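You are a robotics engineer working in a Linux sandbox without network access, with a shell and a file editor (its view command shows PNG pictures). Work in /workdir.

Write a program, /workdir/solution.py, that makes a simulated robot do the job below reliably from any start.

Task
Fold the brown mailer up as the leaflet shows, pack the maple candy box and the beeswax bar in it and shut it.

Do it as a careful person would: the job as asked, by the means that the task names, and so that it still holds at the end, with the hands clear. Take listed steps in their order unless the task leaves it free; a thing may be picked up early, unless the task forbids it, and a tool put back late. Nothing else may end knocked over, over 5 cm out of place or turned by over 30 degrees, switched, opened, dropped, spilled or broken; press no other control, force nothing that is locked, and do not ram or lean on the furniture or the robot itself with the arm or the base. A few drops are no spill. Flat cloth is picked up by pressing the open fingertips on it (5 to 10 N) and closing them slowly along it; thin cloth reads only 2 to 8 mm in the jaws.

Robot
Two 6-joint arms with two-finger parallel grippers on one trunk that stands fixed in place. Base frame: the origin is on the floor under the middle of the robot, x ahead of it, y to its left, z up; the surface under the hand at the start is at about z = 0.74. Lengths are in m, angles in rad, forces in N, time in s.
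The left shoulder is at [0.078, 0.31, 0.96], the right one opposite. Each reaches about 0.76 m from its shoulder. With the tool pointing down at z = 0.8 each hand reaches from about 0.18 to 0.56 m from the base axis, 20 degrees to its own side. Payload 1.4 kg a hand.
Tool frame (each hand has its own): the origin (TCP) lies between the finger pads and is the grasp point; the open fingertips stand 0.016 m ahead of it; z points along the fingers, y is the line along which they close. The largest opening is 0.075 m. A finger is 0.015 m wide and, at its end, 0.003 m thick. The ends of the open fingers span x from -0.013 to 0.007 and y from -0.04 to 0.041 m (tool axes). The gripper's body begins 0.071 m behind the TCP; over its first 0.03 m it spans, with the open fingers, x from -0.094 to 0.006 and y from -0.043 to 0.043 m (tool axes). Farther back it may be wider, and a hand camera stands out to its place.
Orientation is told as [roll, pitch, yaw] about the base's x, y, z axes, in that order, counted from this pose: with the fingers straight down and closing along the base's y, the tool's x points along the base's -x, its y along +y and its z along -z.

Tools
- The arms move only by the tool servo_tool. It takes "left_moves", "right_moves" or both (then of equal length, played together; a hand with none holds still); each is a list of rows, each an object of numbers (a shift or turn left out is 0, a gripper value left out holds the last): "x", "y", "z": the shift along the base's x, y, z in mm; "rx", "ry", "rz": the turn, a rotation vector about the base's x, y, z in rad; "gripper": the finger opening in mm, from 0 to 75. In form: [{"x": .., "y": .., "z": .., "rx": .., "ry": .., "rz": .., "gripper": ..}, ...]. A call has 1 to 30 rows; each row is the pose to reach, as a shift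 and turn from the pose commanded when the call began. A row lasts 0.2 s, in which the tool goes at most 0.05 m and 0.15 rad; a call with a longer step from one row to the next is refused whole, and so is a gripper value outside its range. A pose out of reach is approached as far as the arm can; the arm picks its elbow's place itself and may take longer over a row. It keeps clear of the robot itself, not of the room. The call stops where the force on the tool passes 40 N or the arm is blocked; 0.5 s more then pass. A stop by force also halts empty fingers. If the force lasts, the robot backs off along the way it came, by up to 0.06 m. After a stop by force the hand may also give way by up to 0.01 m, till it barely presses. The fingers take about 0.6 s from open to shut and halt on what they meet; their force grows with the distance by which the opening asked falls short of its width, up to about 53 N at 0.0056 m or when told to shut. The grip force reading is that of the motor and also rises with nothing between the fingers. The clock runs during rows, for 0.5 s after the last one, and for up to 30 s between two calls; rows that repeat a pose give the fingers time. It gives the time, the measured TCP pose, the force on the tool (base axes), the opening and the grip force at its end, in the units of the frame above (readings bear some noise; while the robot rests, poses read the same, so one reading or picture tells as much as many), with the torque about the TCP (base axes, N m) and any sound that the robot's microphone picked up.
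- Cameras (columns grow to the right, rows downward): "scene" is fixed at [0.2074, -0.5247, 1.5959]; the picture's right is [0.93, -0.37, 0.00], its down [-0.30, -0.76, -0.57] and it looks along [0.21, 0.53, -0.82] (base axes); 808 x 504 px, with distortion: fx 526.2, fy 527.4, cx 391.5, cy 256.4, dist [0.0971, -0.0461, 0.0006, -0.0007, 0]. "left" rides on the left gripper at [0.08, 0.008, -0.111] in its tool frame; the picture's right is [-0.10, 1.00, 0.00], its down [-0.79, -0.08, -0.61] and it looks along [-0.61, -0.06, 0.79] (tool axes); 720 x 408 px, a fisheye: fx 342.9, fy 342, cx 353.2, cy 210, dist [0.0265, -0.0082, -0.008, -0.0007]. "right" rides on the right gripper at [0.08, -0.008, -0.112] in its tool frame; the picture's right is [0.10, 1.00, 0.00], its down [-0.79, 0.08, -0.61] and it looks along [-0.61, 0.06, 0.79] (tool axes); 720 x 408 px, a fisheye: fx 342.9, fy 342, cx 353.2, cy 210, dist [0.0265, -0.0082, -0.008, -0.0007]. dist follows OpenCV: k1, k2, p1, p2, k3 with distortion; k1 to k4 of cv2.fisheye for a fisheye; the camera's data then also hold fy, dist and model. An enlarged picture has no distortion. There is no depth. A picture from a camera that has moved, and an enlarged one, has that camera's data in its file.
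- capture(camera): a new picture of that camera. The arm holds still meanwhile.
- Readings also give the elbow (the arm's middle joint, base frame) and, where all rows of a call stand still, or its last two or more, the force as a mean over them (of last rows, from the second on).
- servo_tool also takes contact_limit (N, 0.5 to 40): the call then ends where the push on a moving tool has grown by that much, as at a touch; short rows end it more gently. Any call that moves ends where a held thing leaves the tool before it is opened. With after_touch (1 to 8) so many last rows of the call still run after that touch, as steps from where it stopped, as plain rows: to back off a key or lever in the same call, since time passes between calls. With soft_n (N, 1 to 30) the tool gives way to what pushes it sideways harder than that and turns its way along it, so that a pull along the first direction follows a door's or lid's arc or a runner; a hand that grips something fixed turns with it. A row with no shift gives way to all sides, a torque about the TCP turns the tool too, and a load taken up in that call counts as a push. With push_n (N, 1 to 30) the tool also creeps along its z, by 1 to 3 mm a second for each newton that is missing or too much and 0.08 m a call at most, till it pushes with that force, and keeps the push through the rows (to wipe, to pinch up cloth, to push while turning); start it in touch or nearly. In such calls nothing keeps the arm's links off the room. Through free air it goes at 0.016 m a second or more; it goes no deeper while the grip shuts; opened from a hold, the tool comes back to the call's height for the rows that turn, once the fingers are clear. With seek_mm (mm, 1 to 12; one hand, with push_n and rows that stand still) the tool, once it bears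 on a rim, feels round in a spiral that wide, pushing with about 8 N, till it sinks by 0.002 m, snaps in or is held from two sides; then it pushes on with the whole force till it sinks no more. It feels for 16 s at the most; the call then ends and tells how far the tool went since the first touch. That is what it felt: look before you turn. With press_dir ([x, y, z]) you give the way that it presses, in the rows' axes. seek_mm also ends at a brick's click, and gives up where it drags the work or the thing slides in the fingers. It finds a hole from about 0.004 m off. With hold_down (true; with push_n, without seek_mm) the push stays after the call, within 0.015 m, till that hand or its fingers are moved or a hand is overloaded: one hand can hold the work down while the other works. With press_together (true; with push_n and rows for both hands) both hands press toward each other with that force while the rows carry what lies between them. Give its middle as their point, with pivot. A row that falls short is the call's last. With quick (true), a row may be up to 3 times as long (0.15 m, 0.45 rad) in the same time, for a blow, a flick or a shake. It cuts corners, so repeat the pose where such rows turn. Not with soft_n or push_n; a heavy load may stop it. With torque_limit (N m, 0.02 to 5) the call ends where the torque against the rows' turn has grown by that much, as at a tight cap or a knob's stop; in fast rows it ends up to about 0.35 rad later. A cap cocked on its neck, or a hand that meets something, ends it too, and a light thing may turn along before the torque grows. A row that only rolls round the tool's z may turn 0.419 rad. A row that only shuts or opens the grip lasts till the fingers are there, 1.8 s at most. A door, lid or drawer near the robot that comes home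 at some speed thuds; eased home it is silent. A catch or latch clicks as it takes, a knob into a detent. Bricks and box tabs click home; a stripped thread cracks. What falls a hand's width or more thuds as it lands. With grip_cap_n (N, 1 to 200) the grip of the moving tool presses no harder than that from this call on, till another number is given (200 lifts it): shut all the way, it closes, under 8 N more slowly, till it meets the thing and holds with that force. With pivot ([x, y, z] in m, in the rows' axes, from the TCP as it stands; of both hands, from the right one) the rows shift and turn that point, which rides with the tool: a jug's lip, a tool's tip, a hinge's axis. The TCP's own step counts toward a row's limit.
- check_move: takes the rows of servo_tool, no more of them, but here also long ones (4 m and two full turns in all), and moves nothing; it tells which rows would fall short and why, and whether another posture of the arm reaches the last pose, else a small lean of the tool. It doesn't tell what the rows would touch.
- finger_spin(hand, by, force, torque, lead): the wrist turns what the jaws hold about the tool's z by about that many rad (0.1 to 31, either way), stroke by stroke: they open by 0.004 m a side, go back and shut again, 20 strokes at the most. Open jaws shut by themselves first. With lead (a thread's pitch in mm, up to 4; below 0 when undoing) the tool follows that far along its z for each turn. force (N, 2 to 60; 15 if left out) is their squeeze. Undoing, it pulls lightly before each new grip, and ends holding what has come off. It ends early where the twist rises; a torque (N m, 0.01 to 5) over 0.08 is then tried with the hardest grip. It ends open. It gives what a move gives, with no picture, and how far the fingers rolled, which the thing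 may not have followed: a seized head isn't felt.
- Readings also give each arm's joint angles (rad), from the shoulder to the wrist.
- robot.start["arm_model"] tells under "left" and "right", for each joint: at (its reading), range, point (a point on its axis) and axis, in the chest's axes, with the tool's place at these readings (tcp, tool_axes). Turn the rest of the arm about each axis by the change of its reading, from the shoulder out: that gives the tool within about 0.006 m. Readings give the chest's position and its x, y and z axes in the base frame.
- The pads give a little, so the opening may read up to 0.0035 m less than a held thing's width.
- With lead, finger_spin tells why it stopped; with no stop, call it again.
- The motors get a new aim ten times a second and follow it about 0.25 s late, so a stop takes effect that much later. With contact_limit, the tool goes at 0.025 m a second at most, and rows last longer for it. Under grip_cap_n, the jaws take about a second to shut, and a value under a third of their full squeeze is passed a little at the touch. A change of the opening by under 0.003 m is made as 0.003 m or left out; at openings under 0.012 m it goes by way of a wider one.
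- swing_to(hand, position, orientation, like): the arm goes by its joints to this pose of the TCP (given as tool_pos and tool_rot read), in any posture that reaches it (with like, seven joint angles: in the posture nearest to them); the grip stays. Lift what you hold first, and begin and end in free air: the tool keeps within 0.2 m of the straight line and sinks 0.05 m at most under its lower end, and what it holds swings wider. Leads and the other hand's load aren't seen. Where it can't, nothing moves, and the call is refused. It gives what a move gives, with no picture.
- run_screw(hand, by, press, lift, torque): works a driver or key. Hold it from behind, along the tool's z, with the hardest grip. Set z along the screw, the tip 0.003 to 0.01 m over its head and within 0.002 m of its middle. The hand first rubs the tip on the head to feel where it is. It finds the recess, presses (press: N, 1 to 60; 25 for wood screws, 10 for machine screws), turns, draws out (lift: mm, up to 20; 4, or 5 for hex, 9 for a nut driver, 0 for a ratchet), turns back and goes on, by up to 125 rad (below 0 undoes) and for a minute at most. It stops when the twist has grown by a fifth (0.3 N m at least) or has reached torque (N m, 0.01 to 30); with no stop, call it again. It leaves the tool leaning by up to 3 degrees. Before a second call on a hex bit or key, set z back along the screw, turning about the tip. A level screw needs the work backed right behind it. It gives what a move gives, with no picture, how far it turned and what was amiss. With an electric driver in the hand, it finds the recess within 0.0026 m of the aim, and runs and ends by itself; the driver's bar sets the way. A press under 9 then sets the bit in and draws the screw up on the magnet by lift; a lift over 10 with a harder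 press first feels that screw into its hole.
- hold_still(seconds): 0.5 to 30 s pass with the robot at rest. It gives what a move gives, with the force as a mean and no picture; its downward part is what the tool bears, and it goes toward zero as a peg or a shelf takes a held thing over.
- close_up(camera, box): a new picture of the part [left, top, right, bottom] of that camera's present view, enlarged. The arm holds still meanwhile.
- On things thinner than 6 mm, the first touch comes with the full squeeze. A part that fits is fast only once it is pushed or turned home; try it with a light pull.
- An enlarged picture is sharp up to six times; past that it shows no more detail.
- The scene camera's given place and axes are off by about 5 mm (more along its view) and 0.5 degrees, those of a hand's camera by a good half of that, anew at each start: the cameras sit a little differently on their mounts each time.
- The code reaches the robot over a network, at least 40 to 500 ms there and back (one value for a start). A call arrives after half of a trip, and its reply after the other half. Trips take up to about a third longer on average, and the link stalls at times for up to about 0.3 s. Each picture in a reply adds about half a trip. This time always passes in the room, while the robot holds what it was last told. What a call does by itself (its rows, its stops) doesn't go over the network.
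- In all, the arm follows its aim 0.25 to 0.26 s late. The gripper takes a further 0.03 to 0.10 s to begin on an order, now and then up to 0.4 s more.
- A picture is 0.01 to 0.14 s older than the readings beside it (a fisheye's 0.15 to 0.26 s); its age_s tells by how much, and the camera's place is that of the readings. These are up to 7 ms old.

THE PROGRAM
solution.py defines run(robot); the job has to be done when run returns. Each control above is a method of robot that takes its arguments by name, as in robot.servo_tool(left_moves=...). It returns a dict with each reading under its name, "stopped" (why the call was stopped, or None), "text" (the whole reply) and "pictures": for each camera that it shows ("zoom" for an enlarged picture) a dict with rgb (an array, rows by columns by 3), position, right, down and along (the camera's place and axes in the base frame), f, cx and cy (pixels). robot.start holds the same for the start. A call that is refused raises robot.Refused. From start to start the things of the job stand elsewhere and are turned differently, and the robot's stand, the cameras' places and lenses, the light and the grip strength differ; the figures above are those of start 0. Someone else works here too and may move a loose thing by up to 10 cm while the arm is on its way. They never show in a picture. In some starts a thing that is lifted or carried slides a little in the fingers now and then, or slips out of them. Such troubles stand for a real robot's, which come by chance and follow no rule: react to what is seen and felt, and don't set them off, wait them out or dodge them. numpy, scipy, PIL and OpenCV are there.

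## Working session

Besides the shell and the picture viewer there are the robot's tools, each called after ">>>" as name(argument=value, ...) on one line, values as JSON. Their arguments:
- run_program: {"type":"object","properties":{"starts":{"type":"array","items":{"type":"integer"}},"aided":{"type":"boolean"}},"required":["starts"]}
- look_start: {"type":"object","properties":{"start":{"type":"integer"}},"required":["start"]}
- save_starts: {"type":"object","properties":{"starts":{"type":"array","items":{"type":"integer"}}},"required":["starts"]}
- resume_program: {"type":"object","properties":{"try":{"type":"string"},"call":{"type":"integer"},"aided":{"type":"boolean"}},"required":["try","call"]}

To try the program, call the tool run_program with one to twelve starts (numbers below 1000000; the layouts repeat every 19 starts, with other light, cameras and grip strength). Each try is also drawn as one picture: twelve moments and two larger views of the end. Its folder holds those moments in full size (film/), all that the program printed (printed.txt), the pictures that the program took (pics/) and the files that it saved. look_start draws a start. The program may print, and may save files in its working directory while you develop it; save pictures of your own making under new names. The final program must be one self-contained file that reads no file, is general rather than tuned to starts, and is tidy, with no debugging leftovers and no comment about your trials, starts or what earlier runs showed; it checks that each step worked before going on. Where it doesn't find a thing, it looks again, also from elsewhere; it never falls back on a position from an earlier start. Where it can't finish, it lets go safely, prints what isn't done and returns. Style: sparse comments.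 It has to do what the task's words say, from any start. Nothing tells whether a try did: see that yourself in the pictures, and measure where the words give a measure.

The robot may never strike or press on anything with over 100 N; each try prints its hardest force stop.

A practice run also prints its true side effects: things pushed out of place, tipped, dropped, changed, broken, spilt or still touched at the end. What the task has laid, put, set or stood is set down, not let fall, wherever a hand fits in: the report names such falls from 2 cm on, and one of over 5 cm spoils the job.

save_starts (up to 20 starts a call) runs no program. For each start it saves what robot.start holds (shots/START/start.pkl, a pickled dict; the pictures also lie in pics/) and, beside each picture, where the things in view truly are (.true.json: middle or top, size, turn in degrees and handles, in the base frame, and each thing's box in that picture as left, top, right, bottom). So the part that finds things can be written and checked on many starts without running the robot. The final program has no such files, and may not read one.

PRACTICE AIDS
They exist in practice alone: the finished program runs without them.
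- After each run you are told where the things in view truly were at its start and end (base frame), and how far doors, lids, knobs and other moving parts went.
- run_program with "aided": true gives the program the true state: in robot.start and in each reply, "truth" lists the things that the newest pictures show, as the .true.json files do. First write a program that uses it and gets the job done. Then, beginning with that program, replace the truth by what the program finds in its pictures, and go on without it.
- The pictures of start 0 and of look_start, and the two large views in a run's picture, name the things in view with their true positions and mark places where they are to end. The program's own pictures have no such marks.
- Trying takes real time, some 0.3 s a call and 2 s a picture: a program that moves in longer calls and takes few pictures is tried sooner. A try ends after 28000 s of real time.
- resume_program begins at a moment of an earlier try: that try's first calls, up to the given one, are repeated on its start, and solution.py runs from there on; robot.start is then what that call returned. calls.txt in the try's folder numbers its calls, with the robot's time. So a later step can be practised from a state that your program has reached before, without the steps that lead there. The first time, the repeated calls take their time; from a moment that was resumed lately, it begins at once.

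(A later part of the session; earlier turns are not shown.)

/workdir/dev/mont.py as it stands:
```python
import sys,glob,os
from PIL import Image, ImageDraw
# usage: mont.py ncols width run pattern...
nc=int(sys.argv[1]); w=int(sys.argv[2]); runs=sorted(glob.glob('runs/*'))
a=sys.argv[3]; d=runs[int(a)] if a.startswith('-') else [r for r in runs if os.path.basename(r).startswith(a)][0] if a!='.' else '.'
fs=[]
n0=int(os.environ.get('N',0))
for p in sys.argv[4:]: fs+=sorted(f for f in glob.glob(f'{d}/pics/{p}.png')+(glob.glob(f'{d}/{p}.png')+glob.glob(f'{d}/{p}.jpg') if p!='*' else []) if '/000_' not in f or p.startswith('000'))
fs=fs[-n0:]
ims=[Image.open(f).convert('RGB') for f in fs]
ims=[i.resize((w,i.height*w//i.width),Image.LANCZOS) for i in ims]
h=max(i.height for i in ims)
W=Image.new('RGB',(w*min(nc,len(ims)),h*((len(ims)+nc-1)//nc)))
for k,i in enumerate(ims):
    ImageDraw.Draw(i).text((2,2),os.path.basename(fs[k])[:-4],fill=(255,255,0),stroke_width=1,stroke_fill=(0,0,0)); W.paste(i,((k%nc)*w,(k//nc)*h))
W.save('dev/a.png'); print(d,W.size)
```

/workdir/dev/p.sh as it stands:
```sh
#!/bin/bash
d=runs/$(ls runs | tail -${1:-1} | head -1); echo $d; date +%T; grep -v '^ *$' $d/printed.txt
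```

```bash
cd /workdir && dev/p.sh;  N=4 python3 dev/mont.py 2 600 -1 '*'
```

```text
runs/048_start4
11:06:01
   tight left room 27@1 arms 248@0 [0.24, 1.08, 1.1, 1.4, 2.35, 0.59]
128   294s pinch      r [-64.6  47.4  40.4] e[ 3.7 -2.6  0.4] F[-0.4 -0.3  0.7] g3 | 398,61,1,-9d,t1 front=89 back=63 lid=-26? Lfe=102 Lbe=101 Rfe=12 Rbe=96 Rw=9?
129   295s lifted     r [-67.1  50.   70.1] e[ 1.1 -0.   0.1] F[-0.  -0.6 -1.6] g3 | 393,58,16,-9d,t16 front=74
   tight left room 16@0 arms 242@1 [0.29, 1.34, 0.91, 1.46, 2.4, 0.71]
130   297s under      l [-18.7 201.5   1.4] e[-6.7  3.5 -5.6] F[ 0.9  2.7 -0.2] g0 | 390,52,16,-10d,t14 front=76 Lo=2
132   300s set        r [-59.6  56.7  39.6] e[-4.6  6.7 -0.4] F[-0.6  2.7  7.1] g3 | 400,51,0,-9d,t0 front=92 Lo=11 Lt=7 Li=6
133   303s 60         l [-17.   92.4  92.3] e[-5.2 -2.4 -2.3] F[ 1.7  1.7 -0.8] g58 | 400,51,0,-9d,t0 Lo=86 Lt=6 Li=5
134   305s 88         l [-15.9  43.9  70.6] e[-3.9 -2.2  5.4] F[-0.1  2.3  2.5] g52 | 400,51,0,-9d,t0 Lo=91 Lt=62 Li=26
   !! 136 ['stopped in row 5 (left hand): the held thing left the tool; the commanded pose is now the measured one']
5,near=20,force=(0,-1.5,-1.5),pace=5),S(90,135,zo=32,near=20,force=(0,-1.5,-1.5),pace=5),rest=2); say(j,'135',A,-1); j.robot.capture(camera=A.name)
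    ~~~~^^^^^^^^^^^^^^^^^^^^^^^^^^^^^^^^^^^^^^^^^^^^^^^^^^^^^^^^^^^^^^^^^^^^^^^^^^^^^^^^^^^^^^^^^^^^^^^^^^^^^^^^^^^^^^^^
  File "solution.py", line 631, in go
    super().go(arm,*aims,**kw)
    ~~~~~~~~~~^^^^^^^^^^^^^^^^
  File "solution.py", line 312, in go
    self.move({arm: aims}, **options)
    ~~~~~~~~~^^^^^^^^^^^^^^^^^^^^^^^^
  File "solution.py", line 638, in move
    super().move(paths,**kw)
    ~~~~~~~~~~~~^^^^^^^^^^^^
  File "solution.py", line 337, in move
    raise Trouble('an arm was stopped')
<run_path>.Trouble: an arm was stopped
136   307s failed     | 401,51,0,-9d,t0 Lfe=104 Lt=54 Li=79
real 63
runs/048_start4 (600, 340)
```

View /workdir/dev/a.png

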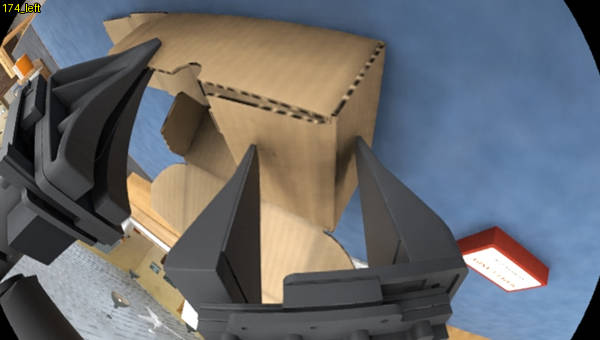

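```bash
cd /workdir && ls . src dev && wc -l src/*.py dev/*.py && cat src/a_core.py
```

```text
.:
dev
pics
runs
shots
solution.py
src
start0

dev:
a.png
base.py
cal1.pkl
cal1.py
cal2.py
cam.py
dry.py
e1.py
e2.py
e3.py
e4.py
e5.py
e6.py
e7.py
e8.py
e9.py
flat.py
geo0.py
harness.py
hid1.pkl
id.py
lib0.py
lib1.py
m0.png
m1.png
m2.png
m3.png
mk.py
mont.py
p.sh
plan.py
poses.pkl
t.py
x1.py
x2.py
x3.py
y0.py
y1.py
y2.py
y3.py

src:
a_core.py
b_motion.py
c_vision.py
d_job.py
  185 src/a_core.py
  153 src/b_motion.py
  137 src/c_vision.py
   58 src/d_job.py
   32 dev/base.py
   18 dev/cal1.py
   54 dev/cal2.py
   20 dev/cam.py
   41 dev/dry.py
   24 dev/e1.py
   22 dev/e2.py
   34 dev/e3.py
   21 dev/e4.py
   19 dev/e5.py
   46 dev/e6.py
   23 dev/e7.py
   31 dev/e8.py
   36 dev/e9.py
   76 dev/flat.py
   45 dev/geo0.py
   77 dev/harness.py
   16 dev/id.py
   98 dev/lib0.py
   56 dev/lib1.py
    8 dev/mk.py
   16 dev/mont.py
   89 dev/plan.py
    7 dev/t.py
   57 dev/x1.py
   14 dev/x2.py
   19 dev/x3.py
   22 dev/y0.py
   22 dev/y1.py
   52 dev/y2.py
   25 dev/y3.py
 1653 total
"""Folds the mailer, packs the candy box and the beeswax bar, and shuts the lid.

Lengths are in mm and hinge angles in degrees. The mailer's frame has its origin on the table under
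the middle of its base, u from the front wall toward the lid, v to the left and z up.
"""
import cv2
import numpy as np
from scipy.ndimage import map_coordinates
from scipy.optimize import least_squares
from scipy.spatial.transform import Rotation

TABLE = 740.0
CARD = 2.8
TIP = 16.0
DOWN = np.diag([-1.0, 1.0, -1.0])
UP = np.array([0.0, 0.0, 1.0])
LEFT, RIGHT = 1, -1


class Trouble(Exception):
    """A step did not work."""


def turn(vector):
    return cv2.Rodrigues(np.asarray(vector, float))[0]


def turn_of(R):
    return Rotation.from_matrix(R).as_rotvec()


def Rx(deg):
    return turn([np.radians(deg), 0, 0])


def Ry(deg):
    return turn([0, np.radians(deg), 0])


def Rz(deg):
    return turn([0, 0, np.radians(deg)])


def cos(deg):
    return np.cos(np.radians(deg))


def sin(deg):
    return np.sin(np.radians(deg))


def norm(v):
    return np.linalg.norm(v, axis=-1)


# ---------------------------------------------------------------- the arms' geometry

JOINT_RANGE = np.array([[-2.58, -1.54, 0.03, -1.54, 0.03, -2.06], [2.58, 2.06, 3.05, 1.54, 3.11, 2.06]])
AXES = np.array([[0, 0, 1], [0, 1, 0], [0, 1, 0], [0, 1, 0], [0, 0, -1], [1, 0, 0]], float)
LINKS = np.array([[20, 0, 0], [0, 0, 264], [245, 0, 60], [74, 0, 0], [0, 0, 0], [182.3, 0, -44]], float)
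FLANGE = np.array([[0.0, 0, 1], [0, 1, 0], [-1, 0, 0]])
RAISED = np.array([0, 0, np.pi / 2, 0, np.pi / 2, 0])


def forward(side, q):
    """Fingertip, tool axes, and each joint's point and axis."""
    p, R, points, axes = np.array([60.0, 300 * side, 960]), np.eye(3), [], []
    for axis, link, angle in zip(AXES, LINKS, q - RAISED):
        points.append(p)
        axes.append(R @ axis)
        R = R @ turn(axis * angle)
        p = p + R @ link
    return p, R @ FLANGE, np.array(points), np.array(axes)


def inverse(side, p, R):
    """Joint angles for a fingertip pose, and the margin to their limits (negative: out of reach)."""
    R = R @ FLANGE.T
    x, y, z = p - R @ LINKS[5] - [60, 300 * side, 960]
    azimuth = np.arctan2(y, x)
    R = turn([0, 0, -azimuth]) @ R
    pitch = np.arctan2(-R[2, 0], R[0, 0])
    x, z = np.hypot(x, y) - 20 - 74 * np.cos(pitch), z + 74 * np.sin(pitch)
    upper, fore = 264, np.hypot(245, 60)
    stretch = (x * x + z * z - upper ** 2 - fore ** 2) / (2 * upper * fore)
    bend = np.arccos(np.clip(stretch, -1, 1))
    shoulder = np.arctan2(x, z) - np.arctan2(fore * np.sin(bend), upper + fore * np.cos(bend))
    elbow = bend + np.arctan2(60, 245)
    q = np.array([azimuth, shoulder, elbow, pitch - shoulder - elbow + np.pi / 2,
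                  np.arccos(np.clip(R[1, 0], -1, 1)), np.arctan2(-R[1, 2], R[1, 1])])
    margin = min((q - JOINT_RANGE[0]).min(), (JOINT_RANGE[1] - q).min(), 1 - stretch)
    return np.clip(q, *JOINT_RANGE), margin


def arm_balls(side, q, gap):
    """The arm as spheres: rows of x, y, z and radius."""
    p, R, joints, axes = forward(side, q)
    hand = [(x, s * (gap / 2 + r), z, r) for s in (-1, 1)
            for z, back, r in ((-3, -5, 2), (-12, -13, 3), (-24, -24, 4), (-38, -36, 7), (-54, -56, 10))
            for x in np.linspace(back + r, 6.5 - r, 4)]
    hand += [(x, y, -80, 16) for x in (-10, -32, -55, -78) for y in (-30, 0, 30)]
    hand += [(-44, 0, z, 30) for z in (-115, -140, -165, -185)] + [(-85, 0, -112, 16)]
    hand += [(x, 6 * side, -140, 8) for x in (0, 20, 40, 60)] + [(88, 8 * side, -137, 16)]
    hand = np.array(hand, float)
    links = [(*(joints[4] - axes[4] * d), 33) for d in (30, 55)]
    links += [(*(joints[i] + (joints[i + 1] - joints[i]) * t), 40) for i in (1, 2) for t in np.linspace(0.3, 1, 6)]
    return np.r_[np.c_[p + hand[:, :3] @ R.T, hand[:, 3]], links]


def chest_room(balls):
    x, z, radius = balls[:-12, [0, 2, 3]].T
    return (np.hypot(np.maximum(x - 180, 0), np.maximum(np.abs(z - 868) - 25, 0)) - radius).min()


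def room_between(a, b):
    return (norm(a[:, None, :3] - b[None, :, :3]) - a[:, None, 3] - b[None, :, 3]).min()


# ---------------------------------------------------------------- the mailer's geometry

def mirrored(half):
    return half + [(u, -v) for u, v in half[::-1] if v]


def blank():
    """Each panel's parent, a point on its hinge, its direction from the hinge, and its flat outline."""
    panels = {
        'base': (None, (0, 0), (1, 0), mirrored([(-54, 88.3), (54, 88.3)])),
        'front': ('base', (-54, 0), (-1, 0), mirrored([(-107, 0), (-110, 7), (-117, 10), (-117, 85), (-54, 85)])),
        'back': ('base', (54, 0), (1, 0), mirrored([(54, 85), (117.1, 85)])),
        'lid': ('back', (117.1, 0), (1, 0), mirrored([(117.1, 77), (221.6, 77)])),
        'tuck': ('lid', (221.6, 0), (1, 0), mirrored([(221.6, 72.4), (257, 72.4), (266, 70.5), (273, 66),
                                                      (277.4, 59.3), (279.2, 51)]))}
    ear = [(57.7, 85), (57.7, 130.7), (61.8, 134.7), (99, 134.7), (113.7, 110), (115.2, 85)]
    flaps = {
        'front ear': ('front', 85, [(-u, v) for u, v in ear[::-1]]),
        'back ear': ('back', 85, ear),
        'wing': ('lid', 77, [(120.5, 77), (121.5, 86), (124.5, 93), (131, 103.7), (141.2, 114.2),
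                             (154.2, 124.2), (165.2, 130.9), (196.5, 130.9), (215.7, 77)]),
        'outer': ('base', 88.3, [(-55.7, 88.3), (-55.7, 151.3), (55.7, 151.3), (55.7, 88.3)]),
        'top': ('outer', 151.3, [(-52, 151.3), (-52, 158.2), (52, 158.2), (52, 151.3)]),
        'inner': ('top', 158.2, [(-51.8, 158.2), (-48.6, 218.9), (-40.3, 218.9), (-37, 221.7), (-20.5, 221.7),
                                 (-17, 218.9), (17, 218.9), (20.5, 221.7), (37, 221.7), (40.3, 218.9),
                                 (48.6, 218.9), (51.8, 158.2)])}
    for side in (LEFT, RIGHT):
        for name, (parent, hinge, outline) in flaps.items():
            panels[name, side] = (parent if parent in panels else (parent, side), (0, side * hinge), (0, side),
                                  [(u, side * v) for u, v in outline[::side]])
    return {name: (parent, np.array([*hinge, CARD / 2]), np.array([*out, 0.0]), np.array(outline, float))
            for name, (parent, hinge, out, outline) in panels.items()}


PANELS = blank()


class Mailer:
    """Where the mailer lies and how far each hinge is folded."""

    def __init__(self, values):
        self.values = {'z': 0.0, **{name: 0.0 for name in PANELS}, **values}
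        self.origin = np.array([self['x'], self['y'], TABLE + self['z']])
        self.R = Rz(self['yaw'])

    def __getitem__(self, key):
        return self.values[key]

    def changed(self, values):
        return Mailer({**self.values, **values})

    def world(self, p):
        return self.origin + np.asarray(p, float) @ self.R.T

    def local(self, p):
        return (p - self.origin) @ self.R

    def frames(self):
        """For each panel, R and t that take its flat coordinates to the base frame."""
        frames = {None: (self.R, self.origin)}
        for name, (parent, hinge, out, _) in PANELS.items():
            R, t = frames[parent]
            folded = R @ turn(np.radians(self[name]) * np.array([out[1], -out[0], 0]))
            frames[name] = folded, t + (R - folded) @ hinge
        del frames[None]
        return frames
```

```bash
cd /workdir && cat src/b_motion.py
```

```text
# ---------------------------------------------------------------- moving the arms

STIFFNESS = np.array([80, 80, 80, 10, 10, 10.0])
DEADBAND = np.array([5, 20, 13, 15, 12, 12]) * 1e-3
GIVE = np.array([0.05, 0.05, 0.03, 0.27, 0.2, 0.15])
PLAY = np.array([0.12, 0, 0, 0.13, 0.15, 0.06])
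WEIGHTS = (np.arange(6)[:, None] <= [1, 2, 3, 5]) * [14.4, 9.6, 8.5, 6.9]
USUAL_TRIM = np.array([0] * 10 + [-0.85] + [0] * 6)
TRIM_SPREAD = np.array([0.8, 0.5, 0.5, 3, 3, 3, 15, 8, 5, 0.3, 0.2, 2.5, 2.5, 2.5, 0.3, 0.3, 0.3])


class Aim:
    """A pose of the point between the fingertips, the opening, the force to press with, and mm a row."""

    def __init__(self, p, R, gap, force=(0, 0, 0), pace=35):
        self.p, self.R, self.gap, self.force, self.pace = np.array(p, float), R, gap, np.array(force, float), pace

    def toward(self, other, t):
        return Aim(self.p + (other.p - self.p) * t, turn(turn_of(other.R @ self.R.T) * t) @ self.R,
                   self.gap + (other.gap - self.gap) * t, self.force + (other.force - self.force) * t)

    def steps_to(self, other, length, angle):
        return max(norm(other.p - self.p) / length, norm(turn_of(other.R @ self.R.T)) / angle,
                   norm(other.force - self.force) / 4, abs(other.gap - self.gap) / 25)

    def shifted(self, by=(0, 0, 0), gap=None, force=(0, 0, 0), pace=35):
        return Aim(self.p + by, self.R, self.gap if gap is None else gap, force, pace)

    def turned(self, pivot, R):
        return Aim(pivot + R @ (self.p - pivot), R @ self.R, self.gap, R @ self.force, self.pace)

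    def row(self, start):
        shift = self.p - start.p - (self.R - start.R)[:, 2] * TIP
        values = np.r_[shift, turn_of(self.R @ start.R.T), np.clip(self.gap, 0, 75)]
        return dict(zip(('x', 'y', 'z', 'rx', 'ry', 'rz', 'gripper'), map(float, values)))


class Arm:
    """One arm. Its trim holds what the motors' readings miss: six joint offsets, a shift of the hand,
    a tilt of the arm's foot, and a shift and turn of the camera on its mount."""

    def __init__(self, side, start):
        self.side, self.name = side, 'left' if side == LEFT else 'right'
        self.trim = USUAL_TRIM.copy()
        model = start['arm_model'][self.name]
        R = Rotation.from_matrix(np.array(model['tool_axes']).T).as_matrix()
        self.sent = Aim((np.array(model['tcp']) + start['chest position']) * 1000 + R[:, 2] * TIP, R, 75)
        self.read(start)
        self.take_over(self.sent)
        view = View(start['pictures'][self.name])
        self.mount = (view.p - self.reading.p) @ self.reading.R, self.reading.R.T @ view.R

    def read(self, reply):
        R = Rotation.from_euler('xyz', reply[self.name + '_tool_rot']).as_matrix() @ DOWN
        self.gap = reply[self.name + '_finger_gap'] * 1000
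        self.reading = Aim(np.array(reply[self.name + '_tool_pos']) * 1000 + R[:, 2] * TIP, R, self.gap)
        self.motors = inverse(self.side, self.reading.p, R)[0]
        self.torque = STIFFNESS * (inverse(self.side, self.sent.p, self.sent.R)[0] - self.motors)
        self.q = self.motors + self.error(self.motors, self.torque, self.trim)
        self.p, self.R = forward(self.side, self.q)[:2]
        self.force = np.array(reply[self.name + '_wrist_force'])

    def error(self, motors, torque, trim):
        """How far the joints truly stand from the motors."""
        p, R, joints, axes = forward(self.side, motors)
        jacobian = np.r_[np.cross(axes, p - joints).T, axes.T]
        tilt = np.radians([*trim[9:11], 0])
        shift, lean = np.linalg.solve(jacobian, np.c_[[*trim[6:9], 0, 0, 0], [*np.cross(tilt, p - joints[0]), *tilt]]).T
        centres = np.array([joints[1:3].mean(0), joints[2:4].mean(0), joints[4], p + R @ [-44, 0, -120]])
        levers = WEIGHTS @ centres - WEIGHTS.sum(1)[:, None] * joints
        load = (np.cross(UP, levers) * axes).sum(1) / 1000 - torque
        return (np.radians(trim[:6] + GIVE * load + PLAY * np.tanh(load / 0.1))
                + shift / max(1, np.abs(shift).max() / 0.168) + lean)

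    def motors_for(self, q, torque=0):
        motors = q
        for _ in range(3):
            motors = q - self.error(motors, torque, self.trim)
        return motors

    def camera(self, motors, torque, trim):
        p, R = forward(self.side, motors + self.error(motors, torque, trim))[:2]
        return p + R @ (self.mount[0] + trim[11:14]), R @ turn(np.radians(trim[14:])) @ self.mount[1]

    def balls(self, aim):
        return arm_balls(self.side, inverse(self.side, aim.p, aim.R)[0], aim.gap)

    def room(self, aim):
        """Roughly how many mm the aim stays off the joints' limits and the robot's chest."""
        q, margin = inverse(self.side, aim.p, aim.R)
        motors = q - self.error(q, 0, self.trim)
        margin = min(margin, (motors - JOINT_RANGE[0]).min(), (JOINT_RANGE[1] - motors).min())
        return min(200 * margin, *(chest_room(arm_balls(self.side, angles, aim.gap)) for angles in (q, motors)))

    def take_over(self, commanded):
        self.sent, self.aim = commanded, Aim(self.p, self.R, commanded.gap)
        self.last_q, self.heading = self.q, np.zeros(6)

    def command(self, aim):
        """The pose to command so that soft, sticky joints come to the aim and press as it asks."""
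        q = inverse(self.side, aim.p, aim.R)[0]
        self.heading = np.clip(self.heading + (q - self.last_q) / 0.002, -1, 1)
        self.last_q = q
        p, _, joints, axes = forward(self.side, q)
        torque = np.cross(axes, p - joints) @ aim.force / 1000 + STIFFNESS * DEADBAND * self.heading
        return Aim(*forward(self.side, self.motors_for(q, torque) + torque / STIFFNESS)[:2], aim.gap)


class Hands:
    def __init__(self, robot):
        self.robot = robot
        self.left, self.right = self.arms = [Arm(side, robot.start) for side in (LEFT, RIGHT)]

    def other(self, arm):
        return self.right if arm is self.left else self.left

    def read(self, reply):
        self.reply = reply
        for arm in self.arms:
            arm.read(reply)

    def wait(self, seconds):
        self.read(self.robot.hold_still(seconds=seconds))

    def go(self, arm, *aims, **options):
        self.move({arm: aims}, **options)

    def move(self, paths, rest=0, **options):
        """Takes each arm through its aims."""
        rows = {arm: [arm.sent] for arm in paths}
        for leg in range(max(map(len, paths.values()))):
            goals = {arm: aims[min(leg, len(aims) - 1)] for arm, aims in paths.items()}
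            count = int(max(arm.aim.steps_to(goal, goal.pace, 0.125) for arm, goal in goals.items()) - 1e-6) + 1
            for i in range(1, count + 1):
                commands = {arm: arm.command(arm.aim.toward(goal, i / count)) for arm, goal in goals.items()}
                parts = int(max(rows[arm][-1].steps_to(c, 46, 0.145) for arm, c in commands.items()) - 1e-6) + 1
                for arm, command in commands.items():
                    rows[arm] += [rows[arm][-1].toward(command, k / parts) for k in range(1, parts + 1)]
            for arm, goal in goals.items():
                arm.aim = goal
        rows = {arm: r[1:] + r[-1:] * rest for arm, r in rows.items()}
        for first in range(0, max(map(len, rows.values())), 30):
            moves = {}
            for arm, r in rows.items():
                moves[arm.name + '_moves'] = [command.row(arm.sent) for command in r[first:first + 30]]
                arm.sent = r[first:first + 30][-1]
            self.read(self.robot.servo_tool(**moves, **options))
            if self.reply['stopped'] or 'out of reach' in self.reply['text']:
                for arm in rows:
                    arm.take_over(arm.reading)
                raise Trouble('an arm was stopped')
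```

```bash
cd /workdir && cat src/c_vision.py src/d_job.py
```

```text
# ---------------------------------------------------------------- seeing

class View:
    """A picture and its camera."""

    def __init__(self, picture, pose=None):
        self.lens = picture
        self.p, self.R = pose or (np.array(picture['position']) * 1000, Rotation.from_matrix(
            np.c_[picture['right'], picture['down'], picture['along']]).as_matrix())
        self.rgb = cv2.GaussianBlur(picture['rgb'].astype(np.float32), (0, 0), 0.7)
        red, _, blue = np.moveaxis(self.rgb, 2, 0)
        self.warmth = (red - blue) / (red + blue + 10)
        card = (self.warmth > 0.12) & (self.warmth < 0.4)
        self.blueness = blue - red * (np.median(blue[card] / red[card]) if card.any() else 0.6)

    def pixels(self, points, pose=None):
        p, R = pose or (self.p, self.R)
        x, y, z = np.moveaxis((points - p) @ R, -1, 0)
        k = self.lens.get('dist', [0] * 4)
        if self.lens.get('model') == 'fisheye':
            r = np.hypot(x, y) + 1e-9
            angle = np.minimum(np.arctan2(r, z), 1.45)
            gain = angle * np.polyval([*k[::-1], 1], angle ** 2) / r
            x, y = x * gain, y * gain
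        else:
            x, y = x / z, y / z
            r2 = np.minimum(x * x + y * y, 1.2)
            gain = 1 + k[0] * r2 + k[1] * r2 ** 2 + 2 * k[2] * y + 2 * k[3] * x
            x, y = x * gain + k[3] * r2, y * gain + k[2] * r2
        f = self.lens['f']
        return np.stack([x * f + self.lens['cx'], y * self.lens.get('fy', f) + self.lens['cy']], -1)


def sample(image, pixels):
    return map_coordinates(image, [pixels[..., 1], pixels[..., 0]], order=1)


def rim(step=3):
    """Points round each panel in flat coordinates: the panel's number, the point, and the way out of the panel."""
    rows = []
    for number, (_, _, _, outline) in enumerate(PANELS.values()):
        for a, b in zip(outline, np.roll(outline, -1, 0)):
            count, along = max(1, round(norm(b - a) / step)), (b - a) / norm(b - a)
            rows += [(number, *(a + (b - a) * (i + 0.5) / count), CARD / 2, -along[1], along[0], 0) for i in range(count)]
    rows = np.array(rows)
    return rows[:, 0].astype(int), rows[:, 1:4], rows[:, 4:]


RIM_PANEL, RIM, RIM_OUT = rim()


def placed(mailer, panel, points):
    R, t = map(np.array, zip(*mailer.frames().values()))
    return np.einsum('nij,...nj->...ni', R[panel], points) + t[panel]


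def match_edges(mailer, view, reach):
    """Where the mailer's outline meets the blue table top near where it is expected."""
    half = UP * CARD / 2
    middle, along, out, over, under = view.pixels(placed(mailer, RIM_PANEL, np.array(
        [RIM, RIM + np.cross(RIM_OUT, UP), RIM + RIM_OUT, RIM + half, RIM - half])))
    normal = (along - middle)[:, ::-1] * [1, -1]
    normal *= (np.sign(((out - middle) * normal).sum(1)) / (norm(normal) + 1e-9))[:, None]
    upper = (((over - under) * normal).sum(1) > 0)[:, None]
    edge = np.where(upper, over, under)
    cover = np.zeros(view.warmth.shape, np.uint8)
    for number in range(len(PANELS)):
        for face in (over, under):
            cv2.fillPoly(cover, [np.round(face[RIM_PANEL == number]).astype(np.int32)], 1)
    free = np.flatnonzero(sample(cover, edge + normal * 3) + sample(cover, edge + normal * 7) == 0)
    steps = np.arange(-reach - 3, reach + 3.1, 0.5)
    line = edge[free, None] + steps[:, None] * normal[free, None]
    warmth, blueness = sample(view.warmth, line), sample(view.blueness, line)
    level = (blueness[:, :-13] + blueness[:, 13:]) / 2
    before, after = level - blueness[:, 6:-7], level - blueness[:, 7:-6]
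    crossing = (warmth[:, :-13] > 0.08) & (warmth[:, 13:] < -0.1) & (before > 0) & (after <= 0)
    offsets = np.where(crossing, steps[6:-7] + 0.5 * before / (np.abs(before - after) + 1e-9), 1e3)
    offset = offsets[np.arange(len(free)), np.abs(offsets).argmin(1)]
    found, offset = free[offset < 1e3], offset[offset < 1e3]
    return (RIM_PANEL[found], (RIM + np.where(upper, half, -half))[found],
            edge[found] + normal[found] * offset[:, None], normal[found])


def fit(mailer, views, spread, slack=(0.7, 0.12), reaches=(20, 12, 7, 4, 3)):
    """Moves the values named in spread, and each camera within its slack, till the outline fits the pictures.

    Returns the mailer and the number of outline points that fit; the views are corrected in place."""
    poses = [(view.p, view.R) for view in views]
    scale = np.r_[list(spread.values()), np.tile(np.repeat(slack, 3), len(views))]

    def unpack(x):
        x = x * scale
        changed = mailer.changed({key: mailer[key] + dx for key, dx in zip(spread, x)})
        return changed, [(p + dx[:3], turn(np.radians(dx[3:])) @ R)
                         for (p, R), dx in zip(poses, x[len(spread):].reshape(-1, 6))]

    def misses(x):
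        changed, cameras = unpack(x)
        return np.concatenate([((view.pixels(placed(changed, panel, points), camera) - pixels) * normal).sum(1)
                               for view, camera, (panel, points, pixels, normal) in zip(views, cameras, matches)])

    x, fitted = np.zeros(len(scale)), mailer
    for reach in reaches:
        matches = [match_edges(fitted, view, reach) for view in views]
        r = misses(x)
        J = np.array([misses(x + e * 1e-3) - r for e in np.eye(len(x))]).T / 1e-3
        step = np.zeros(len(x))
        for _ in range(8):
            weight = 1 / np.hypot(1, (r + J @ step) * 8 / reach) / (reach / 3) ** 2
            step = -np.linalg.solve(J.T * weight @ J + np.eye(len(x)), J.T @ (weight * r) + x)
        x = x + step
        fitted, cameras = unpack(x)
        for view, camera in zip(views, cameras):
            view.p, view.R = camera
    return fitted, int((np.abs(misses(x)) < 0.8).sum())


CELL = 4
GRID = np.stack([*np.meshgrid(np.arange(-100, 1000, CELL), np.arange(-700, 700, CELL), indexing='ij')], -1)
GRID = np.concatenate([GRID, np.full((*GRID.shape[:2], 1), TABLE)], -1)


def find_blank(view):
    """The flat blank's place, by sliding its shape over the table."""
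    warmth = sample(view.warmth, view.pixels(GRID))
    card, blue = ((warmth > 0.08) & (warmth < 0.45)).astype(np.float32), (warmth < -0.1).astype(np.float32)
    results = []
    for yaw in range(-60, 61, 4):
        shape = np.zeros((161, 161), np.float32)
        for _, _, _, outline in PANELS.values():
            cv2.fillPoly(shape, [np.round((outline @ Rz(yaw)[:2, :2].T)[:, ::-1] / CELL + 80).astype(np.int32)], 1)
        margin = cv2.dilate(shape, np.ones((11, 11))) - shape
        score = cv2.filter2D(card - 3 * blue, -1, shape) + cv2.filter2D(2 * (blue - card), -1, margin)
        results.append((score.max(), *GRID[np.unravel_index(score.argmax(), score.shape)][:2], yaw))
    return Mailer(dict(zip(('x', 'y', 'yaw'), max(results)[1:])))


# ---------------------------------------------------------------- working with both hands

SURVEY = [(330, 200, 200, 0, 0, 45), (305, 140, 190, 10, -15, 0), (400, 250, 170, 0, 10, 100),
          (450, 150, 90, 25, 15, 80), (340, 300, 110, 0, -5, 75), (290, 150, 75, 30, -15, 50),
          (330, 90, 90, 55, -10, 10), (350, 100, 130, 35, -10, -25), (400, 80, 70, 45, 10, 60),
          (310, 130, 70, 30, 0, 110), (380, 200, 70, 5, 10, 70), (350, 170, 150, 15, 0, 90)]


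class Workplace(Hands):
    """The hands, and what is known of the things on the table."""

    def at(self, arm, u, v, z, out=0, near=0, spin=0, yaw=0, roll=0, gap=0, finger=0, force=(0, 0, 0), pace=35,
           m=None, panel='base'):
        """An aim in the mailer's frame, or riding on one of its panels, with v counted toward the arm's own side.

        The hand leans out to that side and near to the robot; finger picks the pad that goes to the point."""
        (axes, origin), side = (m or self.m).frames()[panel], arm.side
        R = axes @ Ry(-roll) @ Rz(yaw * side) @ Rx(-out * side) @ Ry(-near) @ Rz(-spin * side) @ DOWN
        return Aim(origin + axes @ [u, v * side, z] - R[:, 1] * side * finger * gap / 2, R, gap,
                   axes @ (np.array(force) * [1, side, 1]), pace)

    def view(self, arm):
        reply = self.robot.capture(camera=arm.name)
        return View(reply['pictures'][arm.name], arm.camera(arm.motors, arm.torque, arm.trim))

    def calibrate(self):
        """Finds both arms' trims from pictures of the flat blank."""
        shots = []
        for number, posture in enumerate(SURVEY):
            middle = Mailer({'x': 0, 'y': 0.4 * self.m['y'] + (0, 70, -70)[number % 3], 'yaw': 0})
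            self.move({arm: [self.at(arm, *posture, gap=75, m=middle)] for arm in self.arms}, rest=2)
            for arm in self.arms:
                view = self.view(arm)
                if fit(self.m, [view], {}, (25, 5), (50, 40, 30, 30, 20, 14, 10, 6, 3, 3))[1] > 150:
                    shots.append((arm, arm.motors, arm.torque, self.m.local(view.p), self.m.R.T @ view.R))

        def unpack(x):
            trims = dict(zip(self.arms, USUAL_TRIM + x[3:].reshape(2, -1) * TRIM_SPREAD))
            return trims, self.m.changed({k: self.m[k] + d for k, d in zip(('x', 'y', 'yaw'), x[:3] * [6, 6, 0.4])})

        def misses(x):
            trims, m = unpack(x)
            rows = [x]
            for arm, motors, torque, p_seen, R_seen in shots:
                p, R = arm.camera(motors, torque, trims[arm])
                rows += [(m.local(p + R[:, 2] * 150) - p_seen - R_seen[:, 2] * 150) / 0.7,
                         np.degrees(turn_of(m.R.T @ R @ R_seen.T)) / 0.12]
            return np.concatenate(rows)

        solution = least_squares(misses, np.zeros(3 + 2 * len(USUAL_TRIM)), loss='soft_l1', f_scale=2, ftol=1e-3)
        trims, self.m = unpack(solution.x)
        print('cal', len(shots), np.sqrt(np.mean(solution.fun ** 2)), self.m.origin, self.m['yaw'])  #D
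        for arm in self.arms:
            arm.trim = trims[arm]
            arm.read(self.reply)
            arm.take_over(arm.sent)
```

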